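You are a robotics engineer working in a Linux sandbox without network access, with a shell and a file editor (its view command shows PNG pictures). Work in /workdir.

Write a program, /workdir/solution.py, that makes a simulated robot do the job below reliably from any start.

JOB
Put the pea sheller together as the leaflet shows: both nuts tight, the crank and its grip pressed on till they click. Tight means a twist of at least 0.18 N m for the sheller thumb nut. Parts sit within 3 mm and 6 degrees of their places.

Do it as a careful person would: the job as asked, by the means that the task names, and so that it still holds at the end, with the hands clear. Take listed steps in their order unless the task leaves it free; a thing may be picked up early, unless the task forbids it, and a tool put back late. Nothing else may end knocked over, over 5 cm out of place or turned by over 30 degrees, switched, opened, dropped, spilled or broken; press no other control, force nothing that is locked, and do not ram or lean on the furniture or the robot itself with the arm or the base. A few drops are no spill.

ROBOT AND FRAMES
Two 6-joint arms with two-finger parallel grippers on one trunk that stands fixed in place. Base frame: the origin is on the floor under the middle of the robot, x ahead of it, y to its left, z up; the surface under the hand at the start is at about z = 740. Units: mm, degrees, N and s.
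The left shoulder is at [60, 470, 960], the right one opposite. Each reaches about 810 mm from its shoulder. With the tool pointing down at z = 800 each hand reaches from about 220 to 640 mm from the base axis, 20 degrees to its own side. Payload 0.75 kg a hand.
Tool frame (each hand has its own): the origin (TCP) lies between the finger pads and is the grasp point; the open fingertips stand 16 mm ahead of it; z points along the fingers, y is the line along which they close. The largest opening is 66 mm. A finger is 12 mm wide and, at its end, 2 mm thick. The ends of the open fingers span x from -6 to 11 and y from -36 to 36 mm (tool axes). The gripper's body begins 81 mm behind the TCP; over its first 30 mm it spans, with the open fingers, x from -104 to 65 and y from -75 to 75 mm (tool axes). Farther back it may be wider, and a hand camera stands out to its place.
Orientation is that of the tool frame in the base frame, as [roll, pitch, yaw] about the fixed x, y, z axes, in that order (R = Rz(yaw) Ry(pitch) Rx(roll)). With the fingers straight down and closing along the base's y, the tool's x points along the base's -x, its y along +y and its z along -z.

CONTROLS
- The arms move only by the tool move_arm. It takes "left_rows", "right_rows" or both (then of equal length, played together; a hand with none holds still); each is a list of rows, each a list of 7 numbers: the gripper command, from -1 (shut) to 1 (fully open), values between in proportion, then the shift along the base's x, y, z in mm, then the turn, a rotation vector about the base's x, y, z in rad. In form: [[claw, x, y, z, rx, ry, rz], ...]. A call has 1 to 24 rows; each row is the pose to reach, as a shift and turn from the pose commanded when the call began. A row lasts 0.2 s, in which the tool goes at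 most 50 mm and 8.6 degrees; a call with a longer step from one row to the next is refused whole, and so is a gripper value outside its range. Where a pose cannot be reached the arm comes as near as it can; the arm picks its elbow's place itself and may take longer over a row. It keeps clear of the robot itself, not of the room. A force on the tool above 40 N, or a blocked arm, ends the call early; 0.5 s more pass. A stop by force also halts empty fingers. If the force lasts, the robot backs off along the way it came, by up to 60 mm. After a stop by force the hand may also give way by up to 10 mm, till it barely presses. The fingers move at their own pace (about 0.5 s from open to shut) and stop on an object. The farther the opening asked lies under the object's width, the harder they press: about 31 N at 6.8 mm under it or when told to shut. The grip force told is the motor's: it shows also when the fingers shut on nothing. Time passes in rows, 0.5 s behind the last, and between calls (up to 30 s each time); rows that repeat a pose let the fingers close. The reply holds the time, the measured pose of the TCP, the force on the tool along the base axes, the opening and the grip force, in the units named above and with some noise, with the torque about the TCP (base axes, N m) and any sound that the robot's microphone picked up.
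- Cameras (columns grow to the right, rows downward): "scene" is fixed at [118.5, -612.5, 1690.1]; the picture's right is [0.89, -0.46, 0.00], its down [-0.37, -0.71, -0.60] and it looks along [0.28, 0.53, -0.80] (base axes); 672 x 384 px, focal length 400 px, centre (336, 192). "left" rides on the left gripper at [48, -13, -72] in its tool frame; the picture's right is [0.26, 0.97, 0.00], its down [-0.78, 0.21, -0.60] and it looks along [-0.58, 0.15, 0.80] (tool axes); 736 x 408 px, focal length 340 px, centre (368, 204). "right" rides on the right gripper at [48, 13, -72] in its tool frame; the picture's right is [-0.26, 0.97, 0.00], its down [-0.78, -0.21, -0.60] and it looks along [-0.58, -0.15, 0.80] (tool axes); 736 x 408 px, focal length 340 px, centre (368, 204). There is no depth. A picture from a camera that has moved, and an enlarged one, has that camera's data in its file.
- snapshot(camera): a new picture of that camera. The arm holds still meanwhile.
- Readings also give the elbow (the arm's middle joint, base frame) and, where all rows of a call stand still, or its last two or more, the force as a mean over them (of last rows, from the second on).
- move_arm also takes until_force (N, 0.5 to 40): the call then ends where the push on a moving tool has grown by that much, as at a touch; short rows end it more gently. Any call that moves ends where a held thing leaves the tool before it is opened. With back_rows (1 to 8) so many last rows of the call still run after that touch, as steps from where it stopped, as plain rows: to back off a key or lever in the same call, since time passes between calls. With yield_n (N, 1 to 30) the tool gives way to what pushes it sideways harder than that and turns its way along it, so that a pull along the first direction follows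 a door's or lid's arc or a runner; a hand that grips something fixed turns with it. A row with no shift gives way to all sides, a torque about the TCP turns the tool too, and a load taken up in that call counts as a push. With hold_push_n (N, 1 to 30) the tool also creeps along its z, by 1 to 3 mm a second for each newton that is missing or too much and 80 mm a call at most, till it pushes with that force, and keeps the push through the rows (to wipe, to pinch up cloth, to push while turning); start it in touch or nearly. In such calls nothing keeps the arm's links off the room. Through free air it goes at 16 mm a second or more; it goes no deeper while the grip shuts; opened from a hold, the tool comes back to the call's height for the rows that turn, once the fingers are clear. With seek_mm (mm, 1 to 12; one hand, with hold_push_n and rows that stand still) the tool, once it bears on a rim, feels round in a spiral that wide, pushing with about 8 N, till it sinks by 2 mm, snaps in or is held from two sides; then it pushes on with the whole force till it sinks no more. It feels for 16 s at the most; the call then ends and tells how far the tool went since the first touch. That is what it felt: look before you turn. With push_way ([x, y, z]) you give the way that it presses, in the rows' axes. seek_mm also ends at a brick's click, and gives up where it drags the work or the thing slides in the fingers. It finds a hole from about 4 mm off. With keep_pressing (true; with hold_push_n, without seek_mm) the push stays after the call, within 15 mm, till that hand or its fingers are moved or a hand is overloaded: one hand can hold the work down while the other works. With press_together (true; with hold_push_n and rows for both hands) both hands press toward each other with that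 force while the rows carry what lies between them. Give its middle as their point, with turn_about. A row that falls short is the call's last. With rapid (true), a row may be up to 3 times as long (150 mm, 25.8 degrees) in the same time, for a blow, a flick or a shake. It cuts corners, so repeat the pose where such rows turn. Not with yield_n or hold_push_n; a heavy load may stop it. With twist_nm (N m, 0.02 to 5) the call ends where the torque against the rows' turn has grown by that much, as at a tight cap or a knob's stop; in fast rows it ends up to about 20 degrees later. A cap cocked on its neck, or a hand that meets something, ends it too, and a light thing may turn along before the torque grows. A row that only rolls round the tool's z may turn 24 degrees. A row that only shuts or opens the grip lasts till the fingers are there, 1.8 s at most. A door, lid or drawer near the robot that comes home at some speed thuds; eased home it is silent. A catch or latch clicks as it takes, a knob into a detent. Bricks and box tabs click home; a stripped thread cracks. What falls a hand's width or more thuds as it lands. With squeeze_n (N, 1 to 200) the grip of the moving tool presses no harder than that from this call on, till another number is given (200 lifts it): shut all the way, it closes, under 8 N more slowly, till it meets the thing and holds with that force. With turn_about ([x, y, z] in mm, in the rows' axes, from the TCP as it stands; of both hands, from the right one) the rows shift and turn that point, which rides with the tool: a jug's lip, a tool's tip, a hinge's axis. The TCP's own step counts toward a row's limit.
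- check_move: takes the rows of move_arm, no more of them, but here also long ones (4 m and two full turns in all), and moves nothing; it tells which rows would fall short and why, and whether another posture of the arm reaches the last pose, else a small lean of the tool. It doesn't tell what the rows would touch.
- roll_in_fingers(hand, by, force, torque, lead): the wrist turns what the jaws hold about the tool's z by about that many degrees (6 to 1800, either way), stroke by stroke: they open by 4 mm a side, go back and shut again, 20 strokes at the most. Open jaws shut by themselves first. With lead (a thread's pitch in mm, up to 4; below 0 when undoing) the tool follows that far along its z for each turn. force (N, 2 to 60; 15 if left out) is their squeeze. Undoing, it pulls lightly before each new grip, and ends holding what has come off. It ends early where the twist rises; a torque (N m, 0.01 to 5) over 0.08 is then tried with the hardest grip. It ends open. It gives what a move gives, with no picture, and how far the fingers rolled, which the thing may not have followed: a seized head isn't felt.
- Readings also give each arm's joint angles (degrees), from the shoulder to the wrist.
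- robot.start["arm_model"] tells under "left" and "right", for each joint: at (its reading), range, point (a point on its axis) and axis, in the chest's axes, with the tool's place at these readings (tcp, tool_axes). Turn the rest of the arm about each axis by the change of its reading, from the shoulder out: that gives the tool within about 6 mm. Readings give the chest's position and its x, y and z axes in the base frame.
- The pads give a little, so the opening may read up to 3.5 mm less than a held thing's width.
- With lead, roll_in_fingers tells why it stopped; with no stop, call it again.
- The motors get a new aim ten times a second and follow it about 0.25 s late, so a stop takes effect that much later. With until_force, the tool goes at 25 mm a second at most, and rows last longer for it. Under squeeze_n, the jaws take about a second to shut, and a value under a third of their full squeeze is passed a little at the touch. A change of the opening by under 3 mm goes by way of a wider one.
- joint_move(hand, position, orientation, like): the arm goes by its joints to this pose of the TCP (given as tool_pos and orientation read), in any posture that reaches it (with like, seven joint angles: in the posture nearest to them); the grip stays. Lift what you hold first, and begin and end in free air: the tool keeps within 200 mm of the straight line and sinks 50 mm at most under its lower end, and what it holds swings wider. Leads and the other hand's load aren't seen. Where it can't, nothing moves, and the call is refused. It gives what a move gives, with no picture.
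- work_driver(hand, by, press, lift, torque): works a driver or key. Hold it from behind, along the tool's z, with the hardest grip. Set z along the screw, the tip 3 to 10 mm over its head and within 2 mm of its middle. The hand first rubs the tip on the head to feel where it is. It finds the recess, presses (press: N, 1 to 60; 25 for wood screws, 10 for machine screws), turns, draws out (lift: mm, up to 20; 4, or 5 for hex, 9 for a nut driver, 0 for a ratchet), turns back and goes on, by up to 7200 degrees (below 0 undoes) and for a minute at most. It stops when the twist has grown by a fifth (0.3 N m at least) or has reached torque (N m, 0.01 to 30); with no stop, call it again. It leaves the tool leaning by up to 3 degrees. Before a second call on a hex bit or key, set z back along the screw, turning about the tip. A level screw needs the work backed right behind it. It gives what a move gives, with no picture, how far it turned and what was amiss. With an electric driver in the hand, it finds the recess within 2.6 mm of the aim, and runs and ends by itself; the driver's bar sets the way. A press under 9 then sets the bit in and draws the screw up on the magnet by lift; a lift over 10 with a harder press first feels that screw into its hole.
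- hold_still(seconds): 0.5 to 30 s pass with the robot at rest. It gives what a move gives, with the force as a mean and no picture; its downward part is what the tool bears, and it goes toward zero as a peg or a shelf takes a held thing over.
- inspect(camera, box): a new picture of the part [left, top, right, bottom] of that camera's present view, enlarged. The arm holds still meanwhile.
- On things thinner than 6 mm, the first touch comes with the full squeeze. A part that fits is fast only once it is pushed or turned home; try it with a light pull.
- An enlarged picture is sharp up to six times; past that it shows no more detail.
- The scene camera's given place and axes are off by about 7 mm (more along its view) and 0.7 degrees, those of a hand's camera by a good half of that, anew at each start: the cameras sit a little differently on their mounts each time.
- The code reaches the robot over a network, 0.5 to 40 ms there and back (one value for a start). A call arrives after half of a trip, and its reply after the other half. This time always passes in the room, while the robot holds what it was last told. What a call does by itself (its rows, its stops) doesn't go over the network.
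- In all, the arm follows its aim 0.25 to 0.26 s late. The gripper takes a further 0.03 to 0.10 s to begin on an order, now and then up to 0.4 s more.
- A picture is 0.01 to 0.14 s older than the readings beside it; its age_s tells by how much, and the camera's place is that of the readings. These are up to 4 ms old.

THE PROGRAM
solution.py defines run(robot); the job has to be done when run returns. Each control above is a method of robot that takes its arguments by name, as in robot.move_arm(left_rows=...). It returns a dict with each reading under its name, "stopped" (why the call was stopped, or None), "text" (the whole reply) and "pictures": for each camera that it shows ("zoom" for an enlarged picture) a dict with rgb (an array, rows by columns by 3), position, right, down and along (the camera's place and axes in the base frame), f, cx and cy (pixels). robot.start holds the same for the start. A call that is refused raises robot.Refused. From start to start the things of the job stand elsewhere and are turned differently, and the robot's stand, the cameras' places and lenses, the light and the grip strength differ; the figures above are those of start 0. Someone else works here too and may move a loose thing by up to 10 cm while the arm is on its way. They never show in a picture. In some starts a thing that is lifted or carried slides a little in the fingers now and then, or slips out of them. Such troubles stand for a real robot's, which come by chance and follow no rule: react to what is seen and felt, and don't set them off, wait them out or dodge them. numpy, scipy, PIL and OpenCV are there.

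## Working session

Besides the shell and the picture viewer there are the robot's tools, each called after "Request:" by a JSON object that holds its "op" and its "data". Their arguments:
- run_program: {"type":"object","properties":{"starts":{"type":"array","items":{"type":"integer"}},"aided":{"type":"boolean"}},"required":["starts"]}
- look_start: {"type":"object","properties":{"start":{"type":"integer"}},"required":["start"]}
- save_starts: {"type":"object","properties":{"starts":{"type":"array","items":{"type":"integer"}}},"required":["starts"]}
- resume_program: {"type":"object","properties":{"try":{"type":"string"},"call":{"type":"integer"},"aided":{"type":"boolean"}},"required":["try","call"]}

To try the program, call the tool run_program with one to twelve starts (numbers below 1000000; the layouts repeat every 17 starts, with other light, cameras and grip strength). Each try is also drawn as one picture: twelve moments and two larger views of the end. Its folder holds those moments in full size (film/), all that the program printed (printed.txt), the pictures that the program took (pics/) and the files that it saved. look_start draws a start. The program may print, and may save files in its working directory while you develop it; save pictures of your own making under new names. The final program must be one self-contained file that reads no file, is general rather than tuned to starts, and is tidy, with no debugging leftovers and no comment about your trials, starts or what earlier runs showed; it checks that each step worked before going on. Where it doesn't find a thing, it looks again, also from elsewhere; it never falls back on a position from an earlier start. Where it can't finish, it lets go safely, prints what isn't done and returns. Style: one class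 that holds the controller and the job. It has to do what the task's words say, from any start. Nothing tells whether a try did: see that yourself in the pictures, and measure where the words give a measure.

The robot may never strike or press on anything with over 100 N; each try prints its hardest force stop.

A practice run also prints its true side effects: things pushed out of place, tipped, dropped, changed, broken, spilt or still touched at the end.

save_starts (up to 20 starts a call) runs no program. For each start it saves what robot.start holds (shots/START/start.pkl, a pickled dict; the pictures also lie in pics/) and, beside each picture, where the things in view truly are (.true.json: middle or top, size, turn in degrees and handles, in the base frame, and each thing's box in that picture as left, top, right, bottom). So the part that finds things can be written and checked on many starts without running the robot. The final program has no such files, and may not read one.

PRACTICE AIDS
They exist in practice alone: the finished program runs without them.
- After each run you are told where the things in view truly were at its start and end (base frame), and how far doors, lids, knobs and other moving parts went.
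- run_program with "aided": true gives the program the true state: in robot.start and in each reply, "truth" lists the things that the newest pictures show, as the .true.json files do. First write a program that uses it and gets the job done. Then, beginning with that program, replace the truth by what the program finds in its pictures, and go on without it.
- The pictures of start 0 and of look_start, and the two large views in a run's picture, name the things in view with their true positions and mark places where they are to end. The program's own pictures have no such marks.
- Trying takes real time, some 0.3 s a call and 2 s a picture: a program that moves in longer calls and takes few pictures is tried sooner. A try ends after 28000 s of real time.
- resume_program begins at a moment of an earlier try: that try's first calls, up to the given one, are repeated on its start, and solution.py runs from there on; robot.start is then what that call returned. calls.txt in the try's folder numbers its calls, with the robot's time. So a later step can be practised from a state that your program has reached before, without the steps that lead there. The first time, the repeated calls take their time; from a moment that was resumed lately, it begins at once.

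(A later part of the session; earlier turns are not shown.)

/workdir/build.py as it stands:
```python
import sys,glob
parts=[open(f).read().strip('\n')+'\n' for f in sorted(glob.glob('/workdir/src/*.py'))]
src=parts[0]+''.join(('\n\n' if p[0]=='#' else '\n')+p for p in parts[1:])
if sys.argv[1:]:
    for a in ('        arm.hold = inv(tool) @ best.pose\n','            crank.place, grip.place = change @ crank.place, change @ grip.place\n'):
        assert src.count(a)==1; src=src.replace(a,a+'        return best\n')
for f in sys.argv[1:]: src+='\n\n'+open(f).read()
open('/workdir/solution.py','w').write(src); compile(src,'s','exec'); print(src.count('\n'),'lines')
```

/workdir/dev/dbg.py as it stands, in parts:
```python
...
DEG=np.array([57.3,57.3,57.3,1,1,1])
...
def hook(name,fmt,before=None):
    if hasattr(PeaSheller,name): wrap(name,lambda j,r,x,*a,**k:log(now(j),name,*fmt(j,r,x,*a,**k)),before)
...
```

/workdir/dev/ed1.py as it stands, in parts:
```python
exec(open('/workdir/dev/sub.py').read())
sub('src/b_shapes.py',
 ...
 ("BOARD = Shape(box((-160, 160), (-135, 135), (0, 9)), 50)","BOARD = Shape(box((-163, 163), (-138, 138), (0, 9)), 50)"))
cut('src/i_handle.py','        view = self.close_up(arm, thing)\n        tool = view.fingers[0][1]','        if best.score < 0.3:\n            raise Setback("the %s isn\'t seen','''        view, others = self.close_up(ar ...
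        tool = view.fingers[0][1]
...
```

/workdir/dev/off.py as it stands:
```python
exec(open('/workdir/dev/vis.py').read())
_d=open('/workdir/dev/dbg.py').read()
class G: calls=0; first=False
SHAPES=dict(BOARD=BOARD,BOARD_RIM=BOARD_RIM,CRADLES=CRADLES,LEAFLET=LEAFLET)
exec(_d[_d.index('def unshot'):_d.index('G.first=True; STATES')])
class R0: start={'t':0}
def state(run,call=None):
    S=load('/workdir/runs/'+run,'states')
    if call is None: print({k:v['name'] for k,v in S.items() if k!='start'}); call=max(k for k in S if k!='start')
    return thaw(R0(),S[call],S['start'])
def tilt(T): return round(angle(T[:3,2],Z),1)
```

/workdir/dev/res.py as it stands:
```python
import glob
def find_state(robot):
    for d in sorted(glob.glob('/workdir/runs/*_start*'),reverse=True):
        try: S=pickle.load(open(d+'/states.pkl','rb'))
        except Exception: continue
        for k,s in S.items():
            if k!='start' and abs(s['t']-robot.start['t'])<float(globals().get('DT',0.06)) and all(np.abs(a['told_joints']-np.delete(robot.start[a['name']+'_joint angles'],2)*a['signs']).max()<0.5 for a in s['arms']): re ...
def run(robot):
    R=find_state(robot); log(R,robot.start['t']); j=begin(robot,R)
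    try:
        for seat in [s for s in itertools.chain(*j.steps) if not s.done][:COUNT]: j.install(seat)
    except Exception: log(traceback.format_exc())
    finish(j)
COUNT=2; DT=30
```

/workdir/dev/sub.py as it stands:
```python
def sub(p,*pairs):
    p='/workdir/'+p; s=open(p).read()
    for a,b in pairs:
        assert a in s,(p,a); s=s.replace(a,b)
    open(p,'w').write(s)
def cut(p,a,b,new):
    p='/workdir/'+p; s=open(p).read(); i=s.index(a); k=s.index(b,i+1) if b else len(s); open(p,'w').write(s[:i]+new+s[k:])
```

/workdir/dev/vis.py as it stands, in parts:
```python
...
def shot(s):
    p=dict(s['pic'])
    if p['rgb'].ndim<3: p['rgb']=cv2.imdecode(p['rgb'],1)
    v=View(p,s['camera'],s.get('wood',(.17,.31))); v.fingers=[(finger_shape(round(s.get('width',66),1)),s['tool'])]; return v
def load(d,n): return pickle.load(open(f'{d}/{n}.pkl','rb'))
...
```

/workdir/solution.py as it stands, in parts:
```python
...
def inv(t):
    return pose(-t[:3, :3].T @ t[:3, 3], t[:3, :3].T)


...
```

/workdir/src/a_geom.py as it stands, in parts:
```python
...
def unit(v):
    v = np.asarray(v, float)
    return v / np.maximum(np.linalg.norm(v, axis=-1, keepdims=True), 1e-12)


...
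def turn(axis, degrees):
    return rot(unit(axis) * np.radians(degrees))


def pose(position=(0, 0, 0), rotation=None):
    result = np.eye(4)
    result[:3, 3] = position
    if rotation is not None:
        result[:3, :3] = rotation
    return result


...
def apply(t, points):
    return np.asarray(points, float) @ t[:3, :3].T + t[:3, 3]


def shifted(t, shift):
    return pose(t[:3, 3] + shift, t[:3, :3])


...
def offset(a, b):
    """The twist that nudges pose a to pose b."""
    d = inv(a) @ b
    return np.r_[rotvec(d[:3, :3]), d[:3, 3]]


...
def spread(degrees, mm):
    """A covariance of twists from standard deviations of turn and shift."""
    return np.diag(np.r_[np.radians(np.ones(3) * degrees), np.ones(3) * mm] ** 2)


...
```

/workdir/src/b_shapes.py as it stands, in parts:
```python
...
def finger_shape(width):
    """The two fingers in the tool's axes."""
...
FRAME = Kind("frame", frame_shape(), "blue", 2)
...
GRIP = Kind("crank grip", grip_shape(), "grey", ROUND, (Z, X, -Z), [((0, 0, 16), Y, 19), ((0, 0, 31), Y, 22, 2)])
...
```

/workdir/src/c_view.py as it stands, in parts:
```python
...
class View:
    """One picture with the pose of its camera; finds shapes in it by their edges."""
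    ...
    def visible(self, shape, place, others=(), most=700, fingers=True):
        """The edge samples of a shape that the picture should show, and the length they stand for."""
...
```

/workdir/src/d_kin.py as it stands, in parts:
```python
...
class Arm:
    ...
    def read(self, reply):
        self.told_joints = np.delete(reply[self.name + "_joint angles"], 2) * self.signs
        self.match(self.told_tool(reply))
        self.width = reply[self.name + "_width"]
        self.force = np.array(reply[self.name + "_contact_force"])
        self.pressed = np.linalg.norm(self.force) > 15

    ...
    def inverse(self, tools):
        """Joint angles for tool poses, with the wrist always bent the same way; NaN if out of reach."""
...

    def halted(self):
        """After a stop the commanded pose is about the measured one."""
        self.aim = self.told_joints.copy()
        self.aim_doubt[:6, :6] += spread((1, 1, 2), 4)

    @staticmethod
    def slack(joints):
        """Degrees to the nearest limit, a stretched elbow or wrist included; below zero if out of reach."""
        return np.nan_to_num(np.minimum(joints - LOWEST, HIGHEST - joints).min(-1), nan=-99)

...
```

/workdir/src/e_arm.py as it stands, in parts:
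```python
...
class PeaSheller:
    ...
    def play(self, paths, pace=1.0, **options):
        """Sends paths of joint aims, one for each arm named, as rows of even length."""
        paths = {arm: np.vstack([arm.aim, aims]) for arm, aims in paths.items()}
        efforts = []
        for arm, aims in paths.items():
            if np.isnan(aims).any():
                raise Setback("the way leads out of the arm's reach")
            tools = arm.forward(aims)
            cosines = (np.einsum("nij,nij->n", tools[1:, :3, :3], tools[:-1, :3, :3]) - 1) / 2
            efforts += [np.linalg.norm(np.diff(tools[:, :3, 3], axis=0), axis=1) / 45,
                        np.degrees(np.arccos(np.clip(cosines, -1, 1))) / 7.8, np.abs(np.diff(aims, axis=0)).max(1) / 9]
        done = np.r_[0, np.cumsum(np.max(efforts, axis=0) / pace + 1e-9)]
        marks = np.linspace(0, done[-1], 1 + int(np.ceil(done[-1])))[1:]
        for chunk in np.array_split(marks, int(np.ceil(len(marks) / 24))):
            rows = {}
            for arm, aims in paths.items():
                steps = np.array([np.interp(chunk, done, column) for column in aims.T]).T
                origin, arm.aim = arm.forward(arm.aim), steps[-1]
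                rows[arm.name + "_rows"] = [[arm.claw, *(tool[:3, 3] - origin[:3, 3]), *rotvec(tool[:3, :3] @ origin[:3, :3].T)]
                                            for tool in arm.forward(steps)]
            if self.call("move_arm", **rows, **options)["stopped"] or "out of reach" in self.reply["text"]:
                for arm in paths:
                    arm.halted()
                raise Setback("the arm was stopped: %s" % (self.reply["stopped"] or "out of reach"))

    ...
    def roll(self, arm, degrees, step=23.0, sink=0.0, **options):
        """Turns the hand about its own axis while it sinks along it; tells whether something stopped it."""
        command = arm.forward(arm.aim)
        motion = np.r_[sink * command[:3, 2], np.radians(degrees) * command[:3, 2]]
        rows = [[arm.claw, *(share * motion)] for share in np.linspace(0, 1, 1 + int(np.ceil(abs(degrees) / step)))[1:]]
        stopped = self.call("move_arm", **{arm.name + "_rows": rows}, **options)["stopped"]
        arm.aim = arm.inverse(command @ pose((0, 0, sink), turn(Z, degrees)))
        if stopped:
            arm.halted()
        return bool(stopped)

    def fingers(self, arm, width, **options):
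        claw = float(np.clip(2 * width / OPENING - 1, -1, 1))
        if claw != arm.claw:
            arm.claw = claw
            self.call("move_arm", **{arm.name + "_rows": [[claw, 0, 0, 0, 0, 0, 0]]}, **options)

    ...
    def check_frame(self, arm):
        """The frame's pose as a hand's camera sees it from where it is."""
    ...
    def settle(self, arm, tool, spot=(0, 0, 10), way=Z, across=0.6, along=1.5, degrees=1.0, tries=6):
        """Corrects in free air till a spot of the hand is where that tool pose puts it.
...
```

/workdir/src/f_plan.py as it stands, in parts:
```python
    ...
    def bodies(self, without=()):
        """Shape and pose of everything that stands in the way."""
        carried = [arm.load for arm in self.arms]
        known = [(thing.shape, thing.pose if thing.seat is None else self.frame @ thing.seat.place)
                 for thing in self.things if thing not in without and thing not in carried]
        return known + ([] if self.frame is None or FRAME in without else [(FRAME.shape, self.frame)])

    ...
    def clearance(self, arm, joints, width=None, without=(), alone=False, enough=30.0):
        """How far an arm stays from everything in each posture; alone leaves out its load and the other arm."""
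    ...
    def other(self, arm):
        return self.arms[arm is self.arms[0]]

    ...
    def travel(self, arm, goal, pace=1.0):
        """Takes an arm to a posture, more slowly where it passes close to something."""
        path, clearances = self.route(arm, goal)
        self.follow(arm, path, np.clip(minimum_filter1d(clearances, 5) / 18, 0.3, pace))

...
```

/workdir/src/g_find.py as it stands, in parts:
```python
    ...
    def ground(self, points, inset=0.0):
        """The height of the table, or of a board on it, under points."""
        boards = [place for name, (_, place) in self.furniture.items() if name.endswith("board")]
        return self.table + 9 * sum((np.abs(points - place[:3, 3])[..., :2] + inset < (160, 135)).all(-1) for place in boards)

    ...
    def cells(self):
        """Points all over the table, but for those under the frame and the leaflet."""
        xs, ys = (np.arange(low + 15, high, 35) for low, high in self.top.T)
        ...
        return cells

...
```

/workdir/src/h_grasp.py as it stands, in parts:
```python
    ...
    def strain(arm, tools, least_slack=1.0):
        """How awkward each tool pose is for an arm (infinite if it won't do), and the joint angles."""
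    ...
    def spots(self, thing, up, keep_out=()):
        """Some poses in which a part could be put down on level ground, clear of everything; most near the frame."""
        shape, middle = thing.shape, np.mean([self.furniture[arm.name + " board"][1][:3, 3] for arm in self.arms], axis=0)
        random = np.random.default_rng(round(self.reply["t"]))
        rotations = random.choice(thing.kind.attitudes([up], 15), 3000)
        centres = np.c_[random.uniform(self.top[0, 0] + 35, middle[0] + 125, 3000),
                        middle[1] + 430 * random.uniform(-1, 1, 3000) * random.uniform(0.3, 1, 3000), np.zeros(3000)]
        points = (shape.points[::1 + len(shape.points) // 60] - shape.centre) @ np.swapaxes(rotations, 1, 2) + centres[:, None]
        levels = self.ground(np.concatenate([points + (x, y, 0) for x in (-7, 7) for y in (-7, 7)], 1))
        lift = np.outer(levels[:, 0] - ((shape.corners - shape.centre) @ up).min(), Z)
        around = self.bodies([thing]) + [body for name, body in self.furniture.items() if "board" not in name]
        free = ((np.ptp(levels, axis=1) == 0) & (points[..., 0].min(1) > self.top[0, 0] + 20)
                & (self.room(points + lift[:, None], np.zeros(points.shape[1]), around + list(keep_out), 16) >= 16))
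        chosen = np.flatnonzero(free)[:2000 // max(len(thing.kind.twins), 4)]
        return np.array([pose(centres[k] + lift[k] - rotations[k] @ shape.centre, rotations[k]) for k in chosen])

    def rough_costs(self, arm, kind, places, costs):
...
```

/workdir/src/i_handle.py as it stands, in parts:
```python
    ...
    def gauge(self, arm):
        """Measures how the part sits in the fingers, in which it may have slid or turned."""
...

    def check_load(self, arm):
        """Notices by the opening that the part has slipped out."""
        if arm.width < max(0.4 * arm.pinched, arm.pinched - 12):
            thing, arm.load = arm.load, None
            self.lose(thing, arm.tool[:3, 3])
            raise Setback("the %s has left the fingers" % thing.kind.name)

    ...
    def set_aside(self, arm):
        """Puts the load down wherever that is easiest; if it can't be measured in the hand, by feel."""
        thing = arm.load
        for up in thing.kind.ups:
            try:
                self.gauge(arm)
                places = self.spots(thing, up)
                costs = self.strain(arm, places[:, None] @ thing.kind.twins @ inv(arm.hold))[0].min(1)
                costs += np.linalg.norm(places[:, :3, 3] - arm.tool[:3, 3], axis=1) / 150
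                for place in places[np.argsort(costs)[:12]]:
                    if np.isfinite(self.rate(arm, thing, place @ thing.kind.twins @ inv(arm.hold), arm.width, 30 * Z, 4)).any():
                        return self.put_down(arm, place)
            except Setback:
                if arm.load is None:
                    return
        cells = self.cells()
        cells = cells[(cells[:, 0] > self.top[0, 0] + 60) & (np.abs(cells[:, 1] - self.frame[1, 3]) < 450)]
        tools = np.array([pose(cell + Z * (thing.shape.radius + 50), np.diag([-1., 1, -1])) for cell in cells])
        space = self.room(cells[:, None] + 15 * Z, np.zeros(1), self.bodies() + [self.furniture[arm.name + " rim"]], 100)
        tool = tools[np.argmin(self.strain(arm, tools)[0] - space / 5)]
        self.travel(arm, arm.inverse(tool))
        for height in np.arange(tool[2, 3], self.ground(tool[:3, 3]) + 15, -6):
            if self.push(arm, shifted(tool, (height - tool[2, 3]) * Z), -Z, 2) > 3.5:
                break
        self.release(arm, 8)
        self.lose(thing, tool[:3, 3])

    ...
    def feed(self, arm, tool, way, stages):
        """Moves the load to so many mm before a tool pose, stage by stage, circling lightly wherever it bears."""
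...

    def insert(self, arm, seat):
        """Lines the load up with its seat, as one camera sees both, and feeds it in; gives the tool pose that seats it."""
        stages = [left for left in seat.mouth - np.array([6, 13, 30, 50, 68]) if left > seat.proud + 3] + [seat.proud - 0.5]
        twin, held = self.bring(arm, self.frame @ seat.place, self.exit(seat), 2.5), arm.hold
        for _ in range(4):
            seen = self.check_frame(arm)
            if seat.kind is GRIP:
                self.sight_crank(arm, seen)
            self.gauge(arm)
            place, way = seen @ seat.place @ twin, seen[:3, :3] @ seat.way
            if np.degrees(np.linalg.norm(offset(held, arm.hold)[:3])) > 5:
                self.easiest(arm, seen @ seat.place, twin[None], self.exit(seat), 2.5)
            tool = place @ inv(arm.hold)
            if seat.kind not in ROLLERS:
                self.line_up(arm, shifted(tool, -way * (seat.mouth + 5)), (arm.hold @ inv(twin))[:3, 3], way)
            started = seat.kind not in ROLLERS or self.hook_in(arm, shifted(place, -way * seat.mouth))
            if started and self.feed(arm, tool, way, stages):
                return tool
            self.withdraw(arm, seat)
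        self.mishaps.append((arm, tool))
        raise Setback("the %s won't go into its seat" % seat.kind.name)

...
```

```bash
cd /workdir && cat > dev/t_peek.py <<'EOF'
exec(open('/workdir/dev/off.py').read())
for d in sorted(glob.glob('/workdir/runs/03[014]_start*')):
    S=load(d,'shots'); done=set()
    for i,s in enumerate(S):
        if s['by'][:2]==['check_frame','insert'] and not s['fits'] and s['load'] not in done:
            done.add(s['load']); ST=load(d,'states'); k=max(c for c in ST if c!='start' and c<=s['call']); j=state(d.split('/')[-1],k)
            arm=[a for a in j.arms if a.name==s['h']][0]; j.frame=s['frame']
            o=j.other(arm); o.told_joints=o.inverse(pose((300,430*o.side,1030),np.diag([-1.,1,-1])))-o.offsets
            arm.load=[t for t in j.things if t.kind.name==s['load'] and t.seat is None][0]; arm.hold=s['hold']; arm.width=s['width']
            arm.told_joints=arm.inverse(s['tool'])-arm.offsets
            v=shot(s); out=[]; t0=time.time()
            for r in (40,70,100,140):
                best=(0,)
                for a,up in itertools.product(range(0,360,45),(0,0.6)):
                    tool=shifted(arm.tool,r*unit(turn(Z,a)@X+up*Z)); q=arm.inverse(tool)
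                    if arm.slack(q)>1 and j.clearance(arm,q)[0]>8:
                        v.camera=tool@arm.mount; v.fingers=[(v.fingers[0][0],tool)]
                        best=max(best,(round(v.visible(FRAME.shape,j.frame,j.bodies([FRAME])+[(arm.load.shape,tool@arm.hold)])[3]),a,up))
                out.append(best)
            print(d[-11:],s['load'],out,'%.1fs'%(time.time()-t0),flush=True)
EOF
python3 dev/t_peek.py
```

```text
030_start42 bridge [(422, 225, 0.6), (542, 225, 0.6), (675, 180, 0.6), (1112, 135, 0)] 0.5s
030_start43 yellow hull catcher [(57, 45, 0), (159, 45, 0), (205, 45, 0.6), (387, 180, 0.6)] 0.2s
030_start43 bridge [(306, 0, 0.6), (381, 135, 0), (493, 225, 0), (740, 315, 0)] 0.4sTraceback (most recent call last):
  File "/workdir/dev/t_peek.py", line 9, in <module>
    arm.load=[t for t in j.things if t.kind.name==s['load'] and t.seat is None][0]; arm.hold=s['hold']; arm.width=s['width']
             ~~~~~~~~~~~~~~~~~~~~~~~~~~~~~~~~~~~~~~~~~~~~~~~~~~~~~~~~~~~~~~~~~~^^^
IndexError: list index out of range
```

```bash
cd /workdir && sed -i "s/arm.load=\[t for t in j.things if t.kind.name==s\['load'\] and t.seat is None\]\[0\]/arm.load=([t for t in j.things if t.kind.name==s['load'] and t.seat is None]+[Thing(KINDS[s['load']],np.eye(4))])[0]/" dev/t_peek.py && python3 dev/t_peek.py
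```

```text
030_start42 bridge [(422, 225, 0.6), (542, 225, 0.6), (675, 180, 0.6), (1112, 135, 0)] 0.5s
030_start43 yellow hull catcher [(57, 45, 0), (159, 45, 0), (205, 45, 0.6), (387, 180, 0.6)] 0.2s
030_start43 bridge [(306, 0, 0.6), (381, 135, 0), (493, 225, 0), (740, 315, 0)] 0.4s
030_start44 yellow hull catcher [(163, 225, 0), (233, 225, 0.6), (267, 180, 0.6), (0, 270, 0.6)] 0.2s
030_start47 bridge [(252, 225, 0), (512, 225, 0.6), (535, 135, 0), (788, 135, 0)] 0.5s
030_start49 bridge [(162, 315, 0), (280, 225, 0), (490, 315, 0), (652, 315, 0)] 0.2s
030_start50 bridge [(432, 180, 0), (478, 180, 0), (682, 180, 0), (729, 180, 0.6)] 0.3s
030_start51 bridge [(336, 0, 0.6), (400, 225, 0), (561, 225, 0), (740, 315, 0)] 0.5s
030_start51 crank grip [(194, 0, 0.6), (301, 0, 0.6), (483, 0, 0.6), (800, 0, 0.6)] 0.3s
030_start52 bridge [(422, 135, 0), (362, 225, 0), (446, 225, 0), (655, 180, 0.6)] 0.4s
030_start63 bridge [(459, 135, 0), (457, 0, 0), (494, 225, 0), (651, 315, 0)] 0.5s
031_start54 yellow hull catcher [(162, 0, 0), (254, 0, 0.6), (261, 0, 0.6), (355, 90, 0.6)] 0.3s
031_start54 bearing fork [(272, 225, 0), (436, 225, 0), (680, 225, 0), (1008, 225, 0)] 0.3s
031_start54 bridge [(217, 315, 0), (455, 225, 0.6), (463, 315, 0), (709, 315, 0)] 0.3s
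031_start58 white pea catcher [(86, 315, 0), (150, 315, 0), (176, 315, 0.6), (329, 270, 0.6)] 0.2s
031_start58 bridge [(336, 45, 0), (399, 0, 0.6), (464, 225, 0), (571, 225, 0)] 0.5s
031_start58 crank grip [(200, 315, 0.6), (289, 315, 0.6), (252, 0, 0.6), (416, 315, 0.6)] 0.3s
031_start59 bridge [(394, 225, 0.6), (502, 225, 0.6), (587, 135, 0), (871, 135, 0)] 0.5s
031_start60 bridge [(296, 0, 0.6), (376, 135, 0), (535, 225, 0), (772, 315, 0)] 0.4s
031_start61 bridge [(354, 135, 0), (316, 180, 0.6), (536, 180, 0.6), (713, 225, 0)] 0.4s
031_start61 crank grip [(229, 315, 0.6), (386, 315, 0.6), (490, 0, 0.6), (718, 0, 0.6)] 0.3s
031_start64 crank grip [(285, 135, 0.6), (410, 45, 0.6), (355, 0, 0.6), (514, 0, 0.6)] 0.3s
031_start68 bridge [(329, 45, 0), (359, 225, 0), (523, 225, 0), (696, 315, 0)] 0.5s
034_start70 thumb nut [(465, 180, 0), (757, 180, 0), (975, 180, 0.6), (985, 180, 0)] 0.4s
034_start72 bridge [(488, 135, 0), (458, 0, 0), (478, 135, 0), (660, 180, 0.6)] 0.5s
034_start76 bridge [(362, 225, 0), (533, 225, 0.6), (575, 180, 0.6), (866, 135, 0)] 0.5s
034_start76 crank grip [(258, 45, 0.6), (368, 45, 0.6), (364, 0, 0.6), (530, 0, 0.6)] 0.3s
034_start81 bridge [(494, 135, 0), (437, 225, 0.6), (491, 225, 0), (813, 180, 0.6)] 0.5s
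034_start83 white pea catcher [(191, 180, 0), (250, 0, 0.6), (324, 0, 0.6), (505, 0, 0.6)] 0.3s
034_start83 bridge [(146, 180, 0), (302, 225, 0), (411, 315, 0), (610, 225, 0)] 0.2s
```

```bash
cd /workdir && cat > /tmp/e1.py <<'EOF'
exec(open('/workdir/dev/sub.py').read())
sub('src/d_kin.py',
('''    def halted(self):
        """After a stop the commanded pose is about the measured one."""
        self.aim = self.told_joints.copy()
        self.aim_doubt[:6, :6] += spread((1, 1, 2), 4)
''','''    def halted(self, mm):
        """After a stop the commanded pose is the measured one, to within about that many mm."""
        self.aim = self.told_joints.copy()
        self.aim_doubt[:6, :6] += spread((1, 1, 2), mm)
'''))
sub('src/e_arm.py',
('''                for arm in paths:
                    arm.halted()
''','''                for arm in paths:
                    arm.halted((8, 8, 15))
'''),
('''        if stopped:
            arm.halted()
''','''        if stopped:
            arm.halted(4)
'''))
sub('src/i_handle.py',
('''        for up in thing.kind.ups:
            try:
                self.gauge(arm)
''','''        for up in (thing.kind.ups[0], *thing.kind.ups):
            try:
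                self.gauge(arm)
'''),
('''        cells = cells[(cells[:, 0] > self.top[0, 0] + 60) & (np.abs(cells[:, 1] - self.frame[1, 3]) < 450)]
''','''        cells = cells[(cells[:, 0] > self.top[0, 0] + thing.shape.radius + 60) & (np.abs(cells[:, 1] - self.frame[1, 3]) < 450)]
'''),
('''        self.travel(arm, arm.inverse(tool))
        for height in np.arange(tool[2, 3], self.ground(tool[:3, 3]) + 15, -6):
''','''        self.travel(arm, arm.inverse(tool))
        self.settle(arm, tool, across=4, along=1.5, degrees=4)
        for height in np.arange(tool[2, 3], self.ground(tool[:3, 3]) + 15, -4):
'''),
('''    def check_load(self, arm):
''','''    def unmoved(self, arm):
        """Tells whether the part still sits in the fingers as it did when it was last measured."""
        before = apply(arm.hold, arm.load.shape.corners)
        self.gauge(arm)
        return np.linalg.norm(apply(arm.hold, arm.load.shape.corners) - before, axis=1).max() < 2.3

    def check_load(self, arm):
'''),
('''    def insert(self, arm, seat):
        """Lines the load up with its seat, as one camera sees both, and feeds it in; gives the tool pose that seats it."""
''','''    def peek(self, arm):
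        """The frame's pose as seen from a little to the side, for a hand whose load hides it."""
        here = arm.tool
        for mm, degrees in itertools.product((50, 90, 130), range(0, 360, 45)):
            tool = shifted(here, mm * (turn(Z, degrees) @ X + 0.3 * Z))
            joints, view = arm.inverse(tool), View(self.robot.start["pictures"][arm.name], tool @ arm.mount)
            others = self.bodies([FRAME]) + [(arm.load.shape, tool @ arm.hold), (finger_shape(round(arm.width, 1)), tool)]
            if (arm.slack(joints) > 1 and self.clearance(arm, joints)[0] > 8
                    and view.visible(FRAME.shape, self.frame, others)[3] > 300):
                self.travel(arm, joints, 0.5)
                seen = self.check_frame(arm)
                self.travel(arm, arm.inverse(here), 0.5)
                return seen
        return self.frame

    def insert(self, arm, seat):
        """Lines the load up with its seat, as one camera sees both, and feeds it in; gives the tool pose that seats it.

        In a shallow seat the depth reached proves little, so there the part must also have stayed put in the fingers."""
'''),
('''        for _ in range(4):
            seen = self.check_frame(arm)
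            if seat.kind is GRIP:
''','''        for attempt in range(4):
            seen = self.check_frame(arm)
            if attempt and seen is self.frame:
                seen = self.peek(arm)
            if seat.kind is GRIP:
'''),
('''            if started and self.feed(arm, tool, way, stages):
''','''            if started and self.feed(arm, tool, way, stages) and (len(stages) > 1 or self.unmoved(arm)):
'''))
EOF
python3 /tmp/e1.py && grep -n "def spread" -A5 src/a_geom.py && cat >> dev/dbg.py <<'EOF'
hook('unmoved',lambda j,r,x,arm:(r,np.linalg.norm(apply(arm.hold,arm.load.shape.corners)-apply(x,arm.load.shape.corners),axis=1).max()),lambda j,arm:arm.hold)
hook('peek',lambda j,r,x,arm:(offset(x,r)*DEG,),lambda j,arm:j.frame)
hook('set_aside',lambda j,r,x,arm:(arm.tool[:3,3],))
EOF
sed -i 's/^COUNT=.*/COUNT=1; DT=30/' dev/res.py; python3 build.py dev/dbg.py dev/res.py; awk 'length>130' src/*.py
```

```text
112:def spread(degrees, mm):
113-    """A covariance of twists from standard deviations of turn and shift."""
114-    return np.diag(np.r_[np.radians(np.ones(3) * degrees), np.ones(3) * mm] ** 2)
115-
116-
117-# ---------------------------------------------------------------- solids
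2584 lines
```

Request:
{"op": "resume_program", "data": {"try": "034_start83", "call": 622, "aided": false}}

```text
start 83: the program ran to its end; ended at 1104 s after 167 calls; force stops 0; side effects: none; picture: runs/035_start83/film.png
truly, at the start (base frame, mm): sheller frame middle [368.0, 166.0, 822.0], turned -87.0 degrees; bronze bearing fork middle [265.0, 502.0, 764.0], turned 178.0 degrees; black pressure block middle [406.0, 412.0, 761.0], turned -5.0 degrees; roller spring middle [382.0, 519.0, 758.0], turned -119.0 degrees; tin pod guide middle [567.0, 119.0, 754.0], turned 126.0 degrees; bronze bearing fork middle [578.0, 600.0, 764.0], turned -149.0 degrees; black pressure block middle [291.0, 639.0, 752.0], turned -7.0 degrees; roller spring middle [631.0, 450.0, 749.0], turned 3.0 degrees; tin pod guide middle [565.0, -130.0, 763.0], turned -90.0 degrees; white pea catcher middle [319.0, 4.0, 755.0], turned -9.0 degrees; yellow hull catcher middle [418.0, -105.0, 764.0], turned -90.0 degrees; green drive roller middle [565.0, 428.0, 766.0], turned 172.0 degrees; cream top roller middle [500.0, 440.0, 766.0], turned 128.0 degrees; blue bridge plate middle [466.0, -369.0, 757.0], turned -118.0 degrees; sheller thumb nut middle [268.0, 443.0, 748.0], turned -40.0 degrees; sheller thumb nut middle [478.0, 312.0, 757.0], turned 60.0 degrees
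truly, at the end (base frame, mm): sheller frame middle [368.0, 166.0, 822.0], turned -87.0 degrees; bronze bearing fork middle [365.0, 228.0, 824.0], turned 93.0 degrees; tin pod guide middle [326.0, 164.0, 824.0], turned 93.0 degrees; bronze bearing fork middle [371.0, 104.0, 824.0], turned -87.0 degrees; black pressure block middle [371.0, 104.0, 861.0], turned -88.0 degrees; tin pod guide middle [410.0, 168.0, 824.0], turned -87.0 degrees; white pea catcher middle [305.0, 164.0, 767.0], turned -87.0 degrees; yellow hull catcher middle [433.0, 169.0, 767.0], turned -87.0 degrees; green drive roller middle [368.0, 155.0, 813.0], turned 3.0 degrees; cream top roller middle [368.0, 166.0, 843.0], turned 3.0 degrees; blue bridge plate middle [369.0, 167.0, 893.0], turned -87.0 degrees; sheller thumb nut middle [268.0, 443.0, 748.0], turned -40.0 degrees; sheller thumb nut middle [476.0, 312.0, 757.0], turned 60.0 degrees; sheller crank middle [267.0, -263.0, 754.0], turned 75.0 degrees; black crank grip middle [347.0, -271.0, 769.0], turned 44.0 degrees; sheller guide board middle [450.0, -180.0, 759.0], turned -90.0 degrees
setback: the bridge won't go into its seat
```

```bash
cd /workdir && cut -c1-200 runs/035_start83/o.txt | head -80
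```

```text
('034_start83', 622) 840.6
===== [622 841s] bridge cpu 0 wall 0
[625 843s] prepare bridge right at [ 465.7 -373.2  755.2] moved [ 2.6 -1.2  4.3] tilt 2.6 m 0.85 w 12 way [-0.7  0.  -0.7] spot None v 0
[637 855s] pick width 11.5 fit 0.62 310.0 [-0.5 -0.5 -1.2] hold-nom [ 0.  -0.1  0.   0.6  0.   0.5]
[638 855s] gauge 0.68 190 d [-0.9  0.8  0.1  0.1  0.   0.9] w 11.5 v 2
[641 861s] gauge 0.68 189 d [ 0.2  1.  -0.2 -0.7 -0.1  0.5] w 11.5 v 4
[648 869s]   settle False [ 1.6  0.2 -1.3] [-0.1 -0.3  0.3] n 6
[653 886s] feed False [-0.7 -0.4 23.1] [-0.1  0.3 -0.3] calls 5
[659 895s] withdraw calls 6
[662 896s]   sight 0.55 362 [ 0.  -0.1 -0.1  2.6  0.7  0. ] v 6
[663 898s] peek [ 0.  -0.1 -0.1  2.6  0.7  0. ]
[664 898s] gauge 0.71 186 d [-0.   0.4 -0.   0.5 -0.1  0.5] w 11.5 v 7
[671 904s]   settle False [ 1.5 -0.1 -5.6] [-0.1 -0.2  0.2] n 6
[678 926s] feed False [-0.3  1.3 23.6] [-0.3  0.6 -0.1] calls 7
[682 932s] withdraw calls 4
[685 934s]   sight 0.53 382 [ 0.  -0.1 -0.1  1.2  0.6 -0. ] v 9
[686 936s] peek [ 0.  -0.1 -0.1  1.2  0.6 -0. ]
[687 936s] gauge 0.73 185 d [ 0.2  0.   0.  -0.  -0.   0.2] w 11.5 v 10
[692 940s]   settle True [-0.2 -0.7 -0.1] [ 0.2  0.1 -0. ] n 4
[699 962s] feed False [-0.2  0.8 23.9] [-0.3  0.5 -0.1] calls 7
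[703 968s] withdraw calls 4
[706 970s]   sight 0.55 412 [ 0.  -0.   0.   0.4  0.2 -0. ] v 12
[707 971s] peek [ 0.  -0.   0.   0.4  0.2 -0. ]
[708 971s] gauge 0.73 186 d [ 0.1 -0.1  0.   0.   0.  -0. ] w 11.5 v 13
[715 978s]   settle True [-0.6 -0.1  2.8] [ 0.4  0.1 -0.3] n 6
[723 1002s] feed False [ 0.1  1.4 23.3] [-0.3  0.5 -0.1] calls 8
[727 1007s] withdraw calls 4
[727 1007s] withdraw calls 0
[727 1007s] SETBACK the bridge won't go into its seat v 13 ['install', 'fit_part', 'mount', 'insert']
===== [727 1007s] setback cpu 7 wall 418
[728 1007s] gauge 0.68 189 d [-0.1 -0.4 -0.1  0.1  0.  -0.1] w 11.5 v 14
[729 1007s] gauge 0.67 189 d [ 0. -0. -0.  0.  0. -0.] w 11.5 v 15
[733 1024s] gauge 0.75 189 d [ 0.2 -0.7  0.   0.2 -0.  -0.1] w 11.5 v 16
[735 1027s]   settle True [-0.3  0.  -0.9] [-0.3  0.4  0.3] n 1
[739 1032s] set_aside [364.4   6.9 797.9]
[742 1036s]   sight 0.42 1930 None v 17
[742 1036s]   sight 0.45 1782 [-0.  -0.  -0.2  0.1  0.6  0. ] v 17
[747 1055s] prepare bridge left at [398.9  10.7 752.7] moved [-2.  -2.7  0.5] tilt 0.5 m 0.84 w 12 way [-0.3  0.  -1. ] spot None v 18
[756 1065s] pick width 11.5 fit 0.52 315.0 [0.2 1.8 0.3] hold-nom [ 0.   0.1 -0.  -0.8  0.   0.1]
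[757 1065s] gauge 0.7 204 d [-0.4 -1.2  0.1 -0.2 -0.1  2.6] w 11.5 v 20
[760 1070s] gauge 0.68 215 d [-0.2  0.4 -0.3 -1.1  0.   0.4] w 11.5 v 22
[761 1072s]   settle True [-0.  -0.3  1.3] [-0.1 -0.   0. ] n 0
[766 1084s] feed False [ 3.5  0.3 22.6] [ 0.6  0.5 -0.2] calls 5
[770 1088s] withdraw calls 4
[773 1090s]   sight 0.56 415 [-0.1 -0.  -0.4  1.4  0.5 -0. ] v 24
[774 1091s] peek [-0.1 -0.  -0.4  1.4  0.5 -0. ]
[775 1091s] gauge 0.67 221 d [ 1.2 -1.  -0.2 -2.1  0.1  0.5] w 11.5 v 25
[780 1095s]   settle True [ 0.6 -0.4 -0.2] [ 0.2 -0.1  0. ] n 4
[783 1099s] feed True [1.  1.1 0.2] [0.1 0.  0.1] calls 3
[788 1104s]   sight 0.47 1029 [ 0.  -0.1 -0.2  1.4  0.6  0. ] v 26
[789 1104s] misfit bridge 0.58 671 [ 0.7 -1.1 -0.5 -0.3 -0.7  3. ]  v 27
===== [789 1104s] end cpu 22 wall 601
```

```bash
cd /workdir && cat > /tmp/e2.py <<'EOF'
exec(open('/workdir/dev/sub.py').read())
sub('src/h_grasp.py',
('''        return np.array([pose(centres[k] + lift[k] - rotations[k] @ shape.centre, rotations[k]) for k in chosen])
''','''        return np.reshape([pose(centres[k] + lift[k] - rotations[k] @ shape.centre, rotations[k]) for k in chosen], (-1, 4, 4))
'''))
EOF
python3 /tmp/e2.py && cat > /tmp/t3.py <<'EOF'
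exec(open('/workdir/dev/off.py').read())
j=state('034_start83',715); arm=j.arms[1]; thing=arm.load; j.reply={'t':986}
print(j.spots(thing,Z).shape)
places=np.reshape([],(-1,4,4))
costs=j.strain(arm,places[:,None]@thing.kind.twins@inv(arm.hold))[0].min(1)
costs+=np.linalg.norm(places[:,:3,3]-arm.tool[:3,3],axis=1)/150
print(places[np.argsort(costs)[:12]].shape)
EOF
python3 /tmp/t3.py; python3 build.py && awk 'length>130' solution.py; cp -r src bak/src_1200; cp solution.py bak/final_1200.py; sed -n 1,40p solution.py; grep -n -E "open\(|pickle|truth|start [0-9]|debug|log\(" solution.py; tail -22 solution.py
```

```text
(284, 4, 4)
(0, 4, 4)
2430 lines
"""Assembles the pea sheller with two arms, guided by the hand cameras.

The parts are described as solids.  Their poses are measured by fitting the
solids' edges to the pictures, and every part is set against the frame as the
same camera sees it, so the arms' own errors drop out.
"""
import collections
import functools
import itertools

import cv2
import numpy as np
from scipy.linalg import block_diag
from scipy.ndimage import minimum_filter1d
from scipy.spatial import ConvexHull
from scipy.spatial.transform import Rotation

X, Y, Z = np.eye(3)


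# ---------------------------------------------------------------- rigid motions

def unit(v):
    v = np.asarray(v, float)
    return v / np.maximum(np.linalg.norm(v, axis=-1, keepdims=True), 1e-12)


def rot(vector):
    return cv2.Rodrigues(np.asarray(vector, float))[0]


def rotvec(matrix):
    return Rotation.from_matrix(matrix).as_rotvec()


def turn(axis, degrees):
    return rot(unit(axis) * np.radians(degrees))


def pose(position=(0, 0, 0), rotation=None):
525:    logs = np.log(cv2.GaussianBlur(np.asarray(rgb, np.float32), (0, 0), 0.7) + 5)
558:        r, g, b = np.log(self.rgb.astype(np.float32) + 12).transpose(2, 0, 1)
            try:
                if action == self.park or arm.load is not None:
                    action(arm)
            except Setback as setback:
                print("setback:", setback)

    def work(self):
        try:
            self.survey()
            self.site_frame()
            for seat in itertools.chain(*self.steps):
                self.install(seat)
        except Setback as setback:
            print("stopped:", setback)
        finally:
            self.leave()
        undone = [seat.kind.name for seat in itertools.chain(*self.steps) if not seat.done]
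        print("not done: " + ", ".join(undone) if undone else "The pea sheller is put together.")


def run(robot):
    PeaSheller(robot).work()
```

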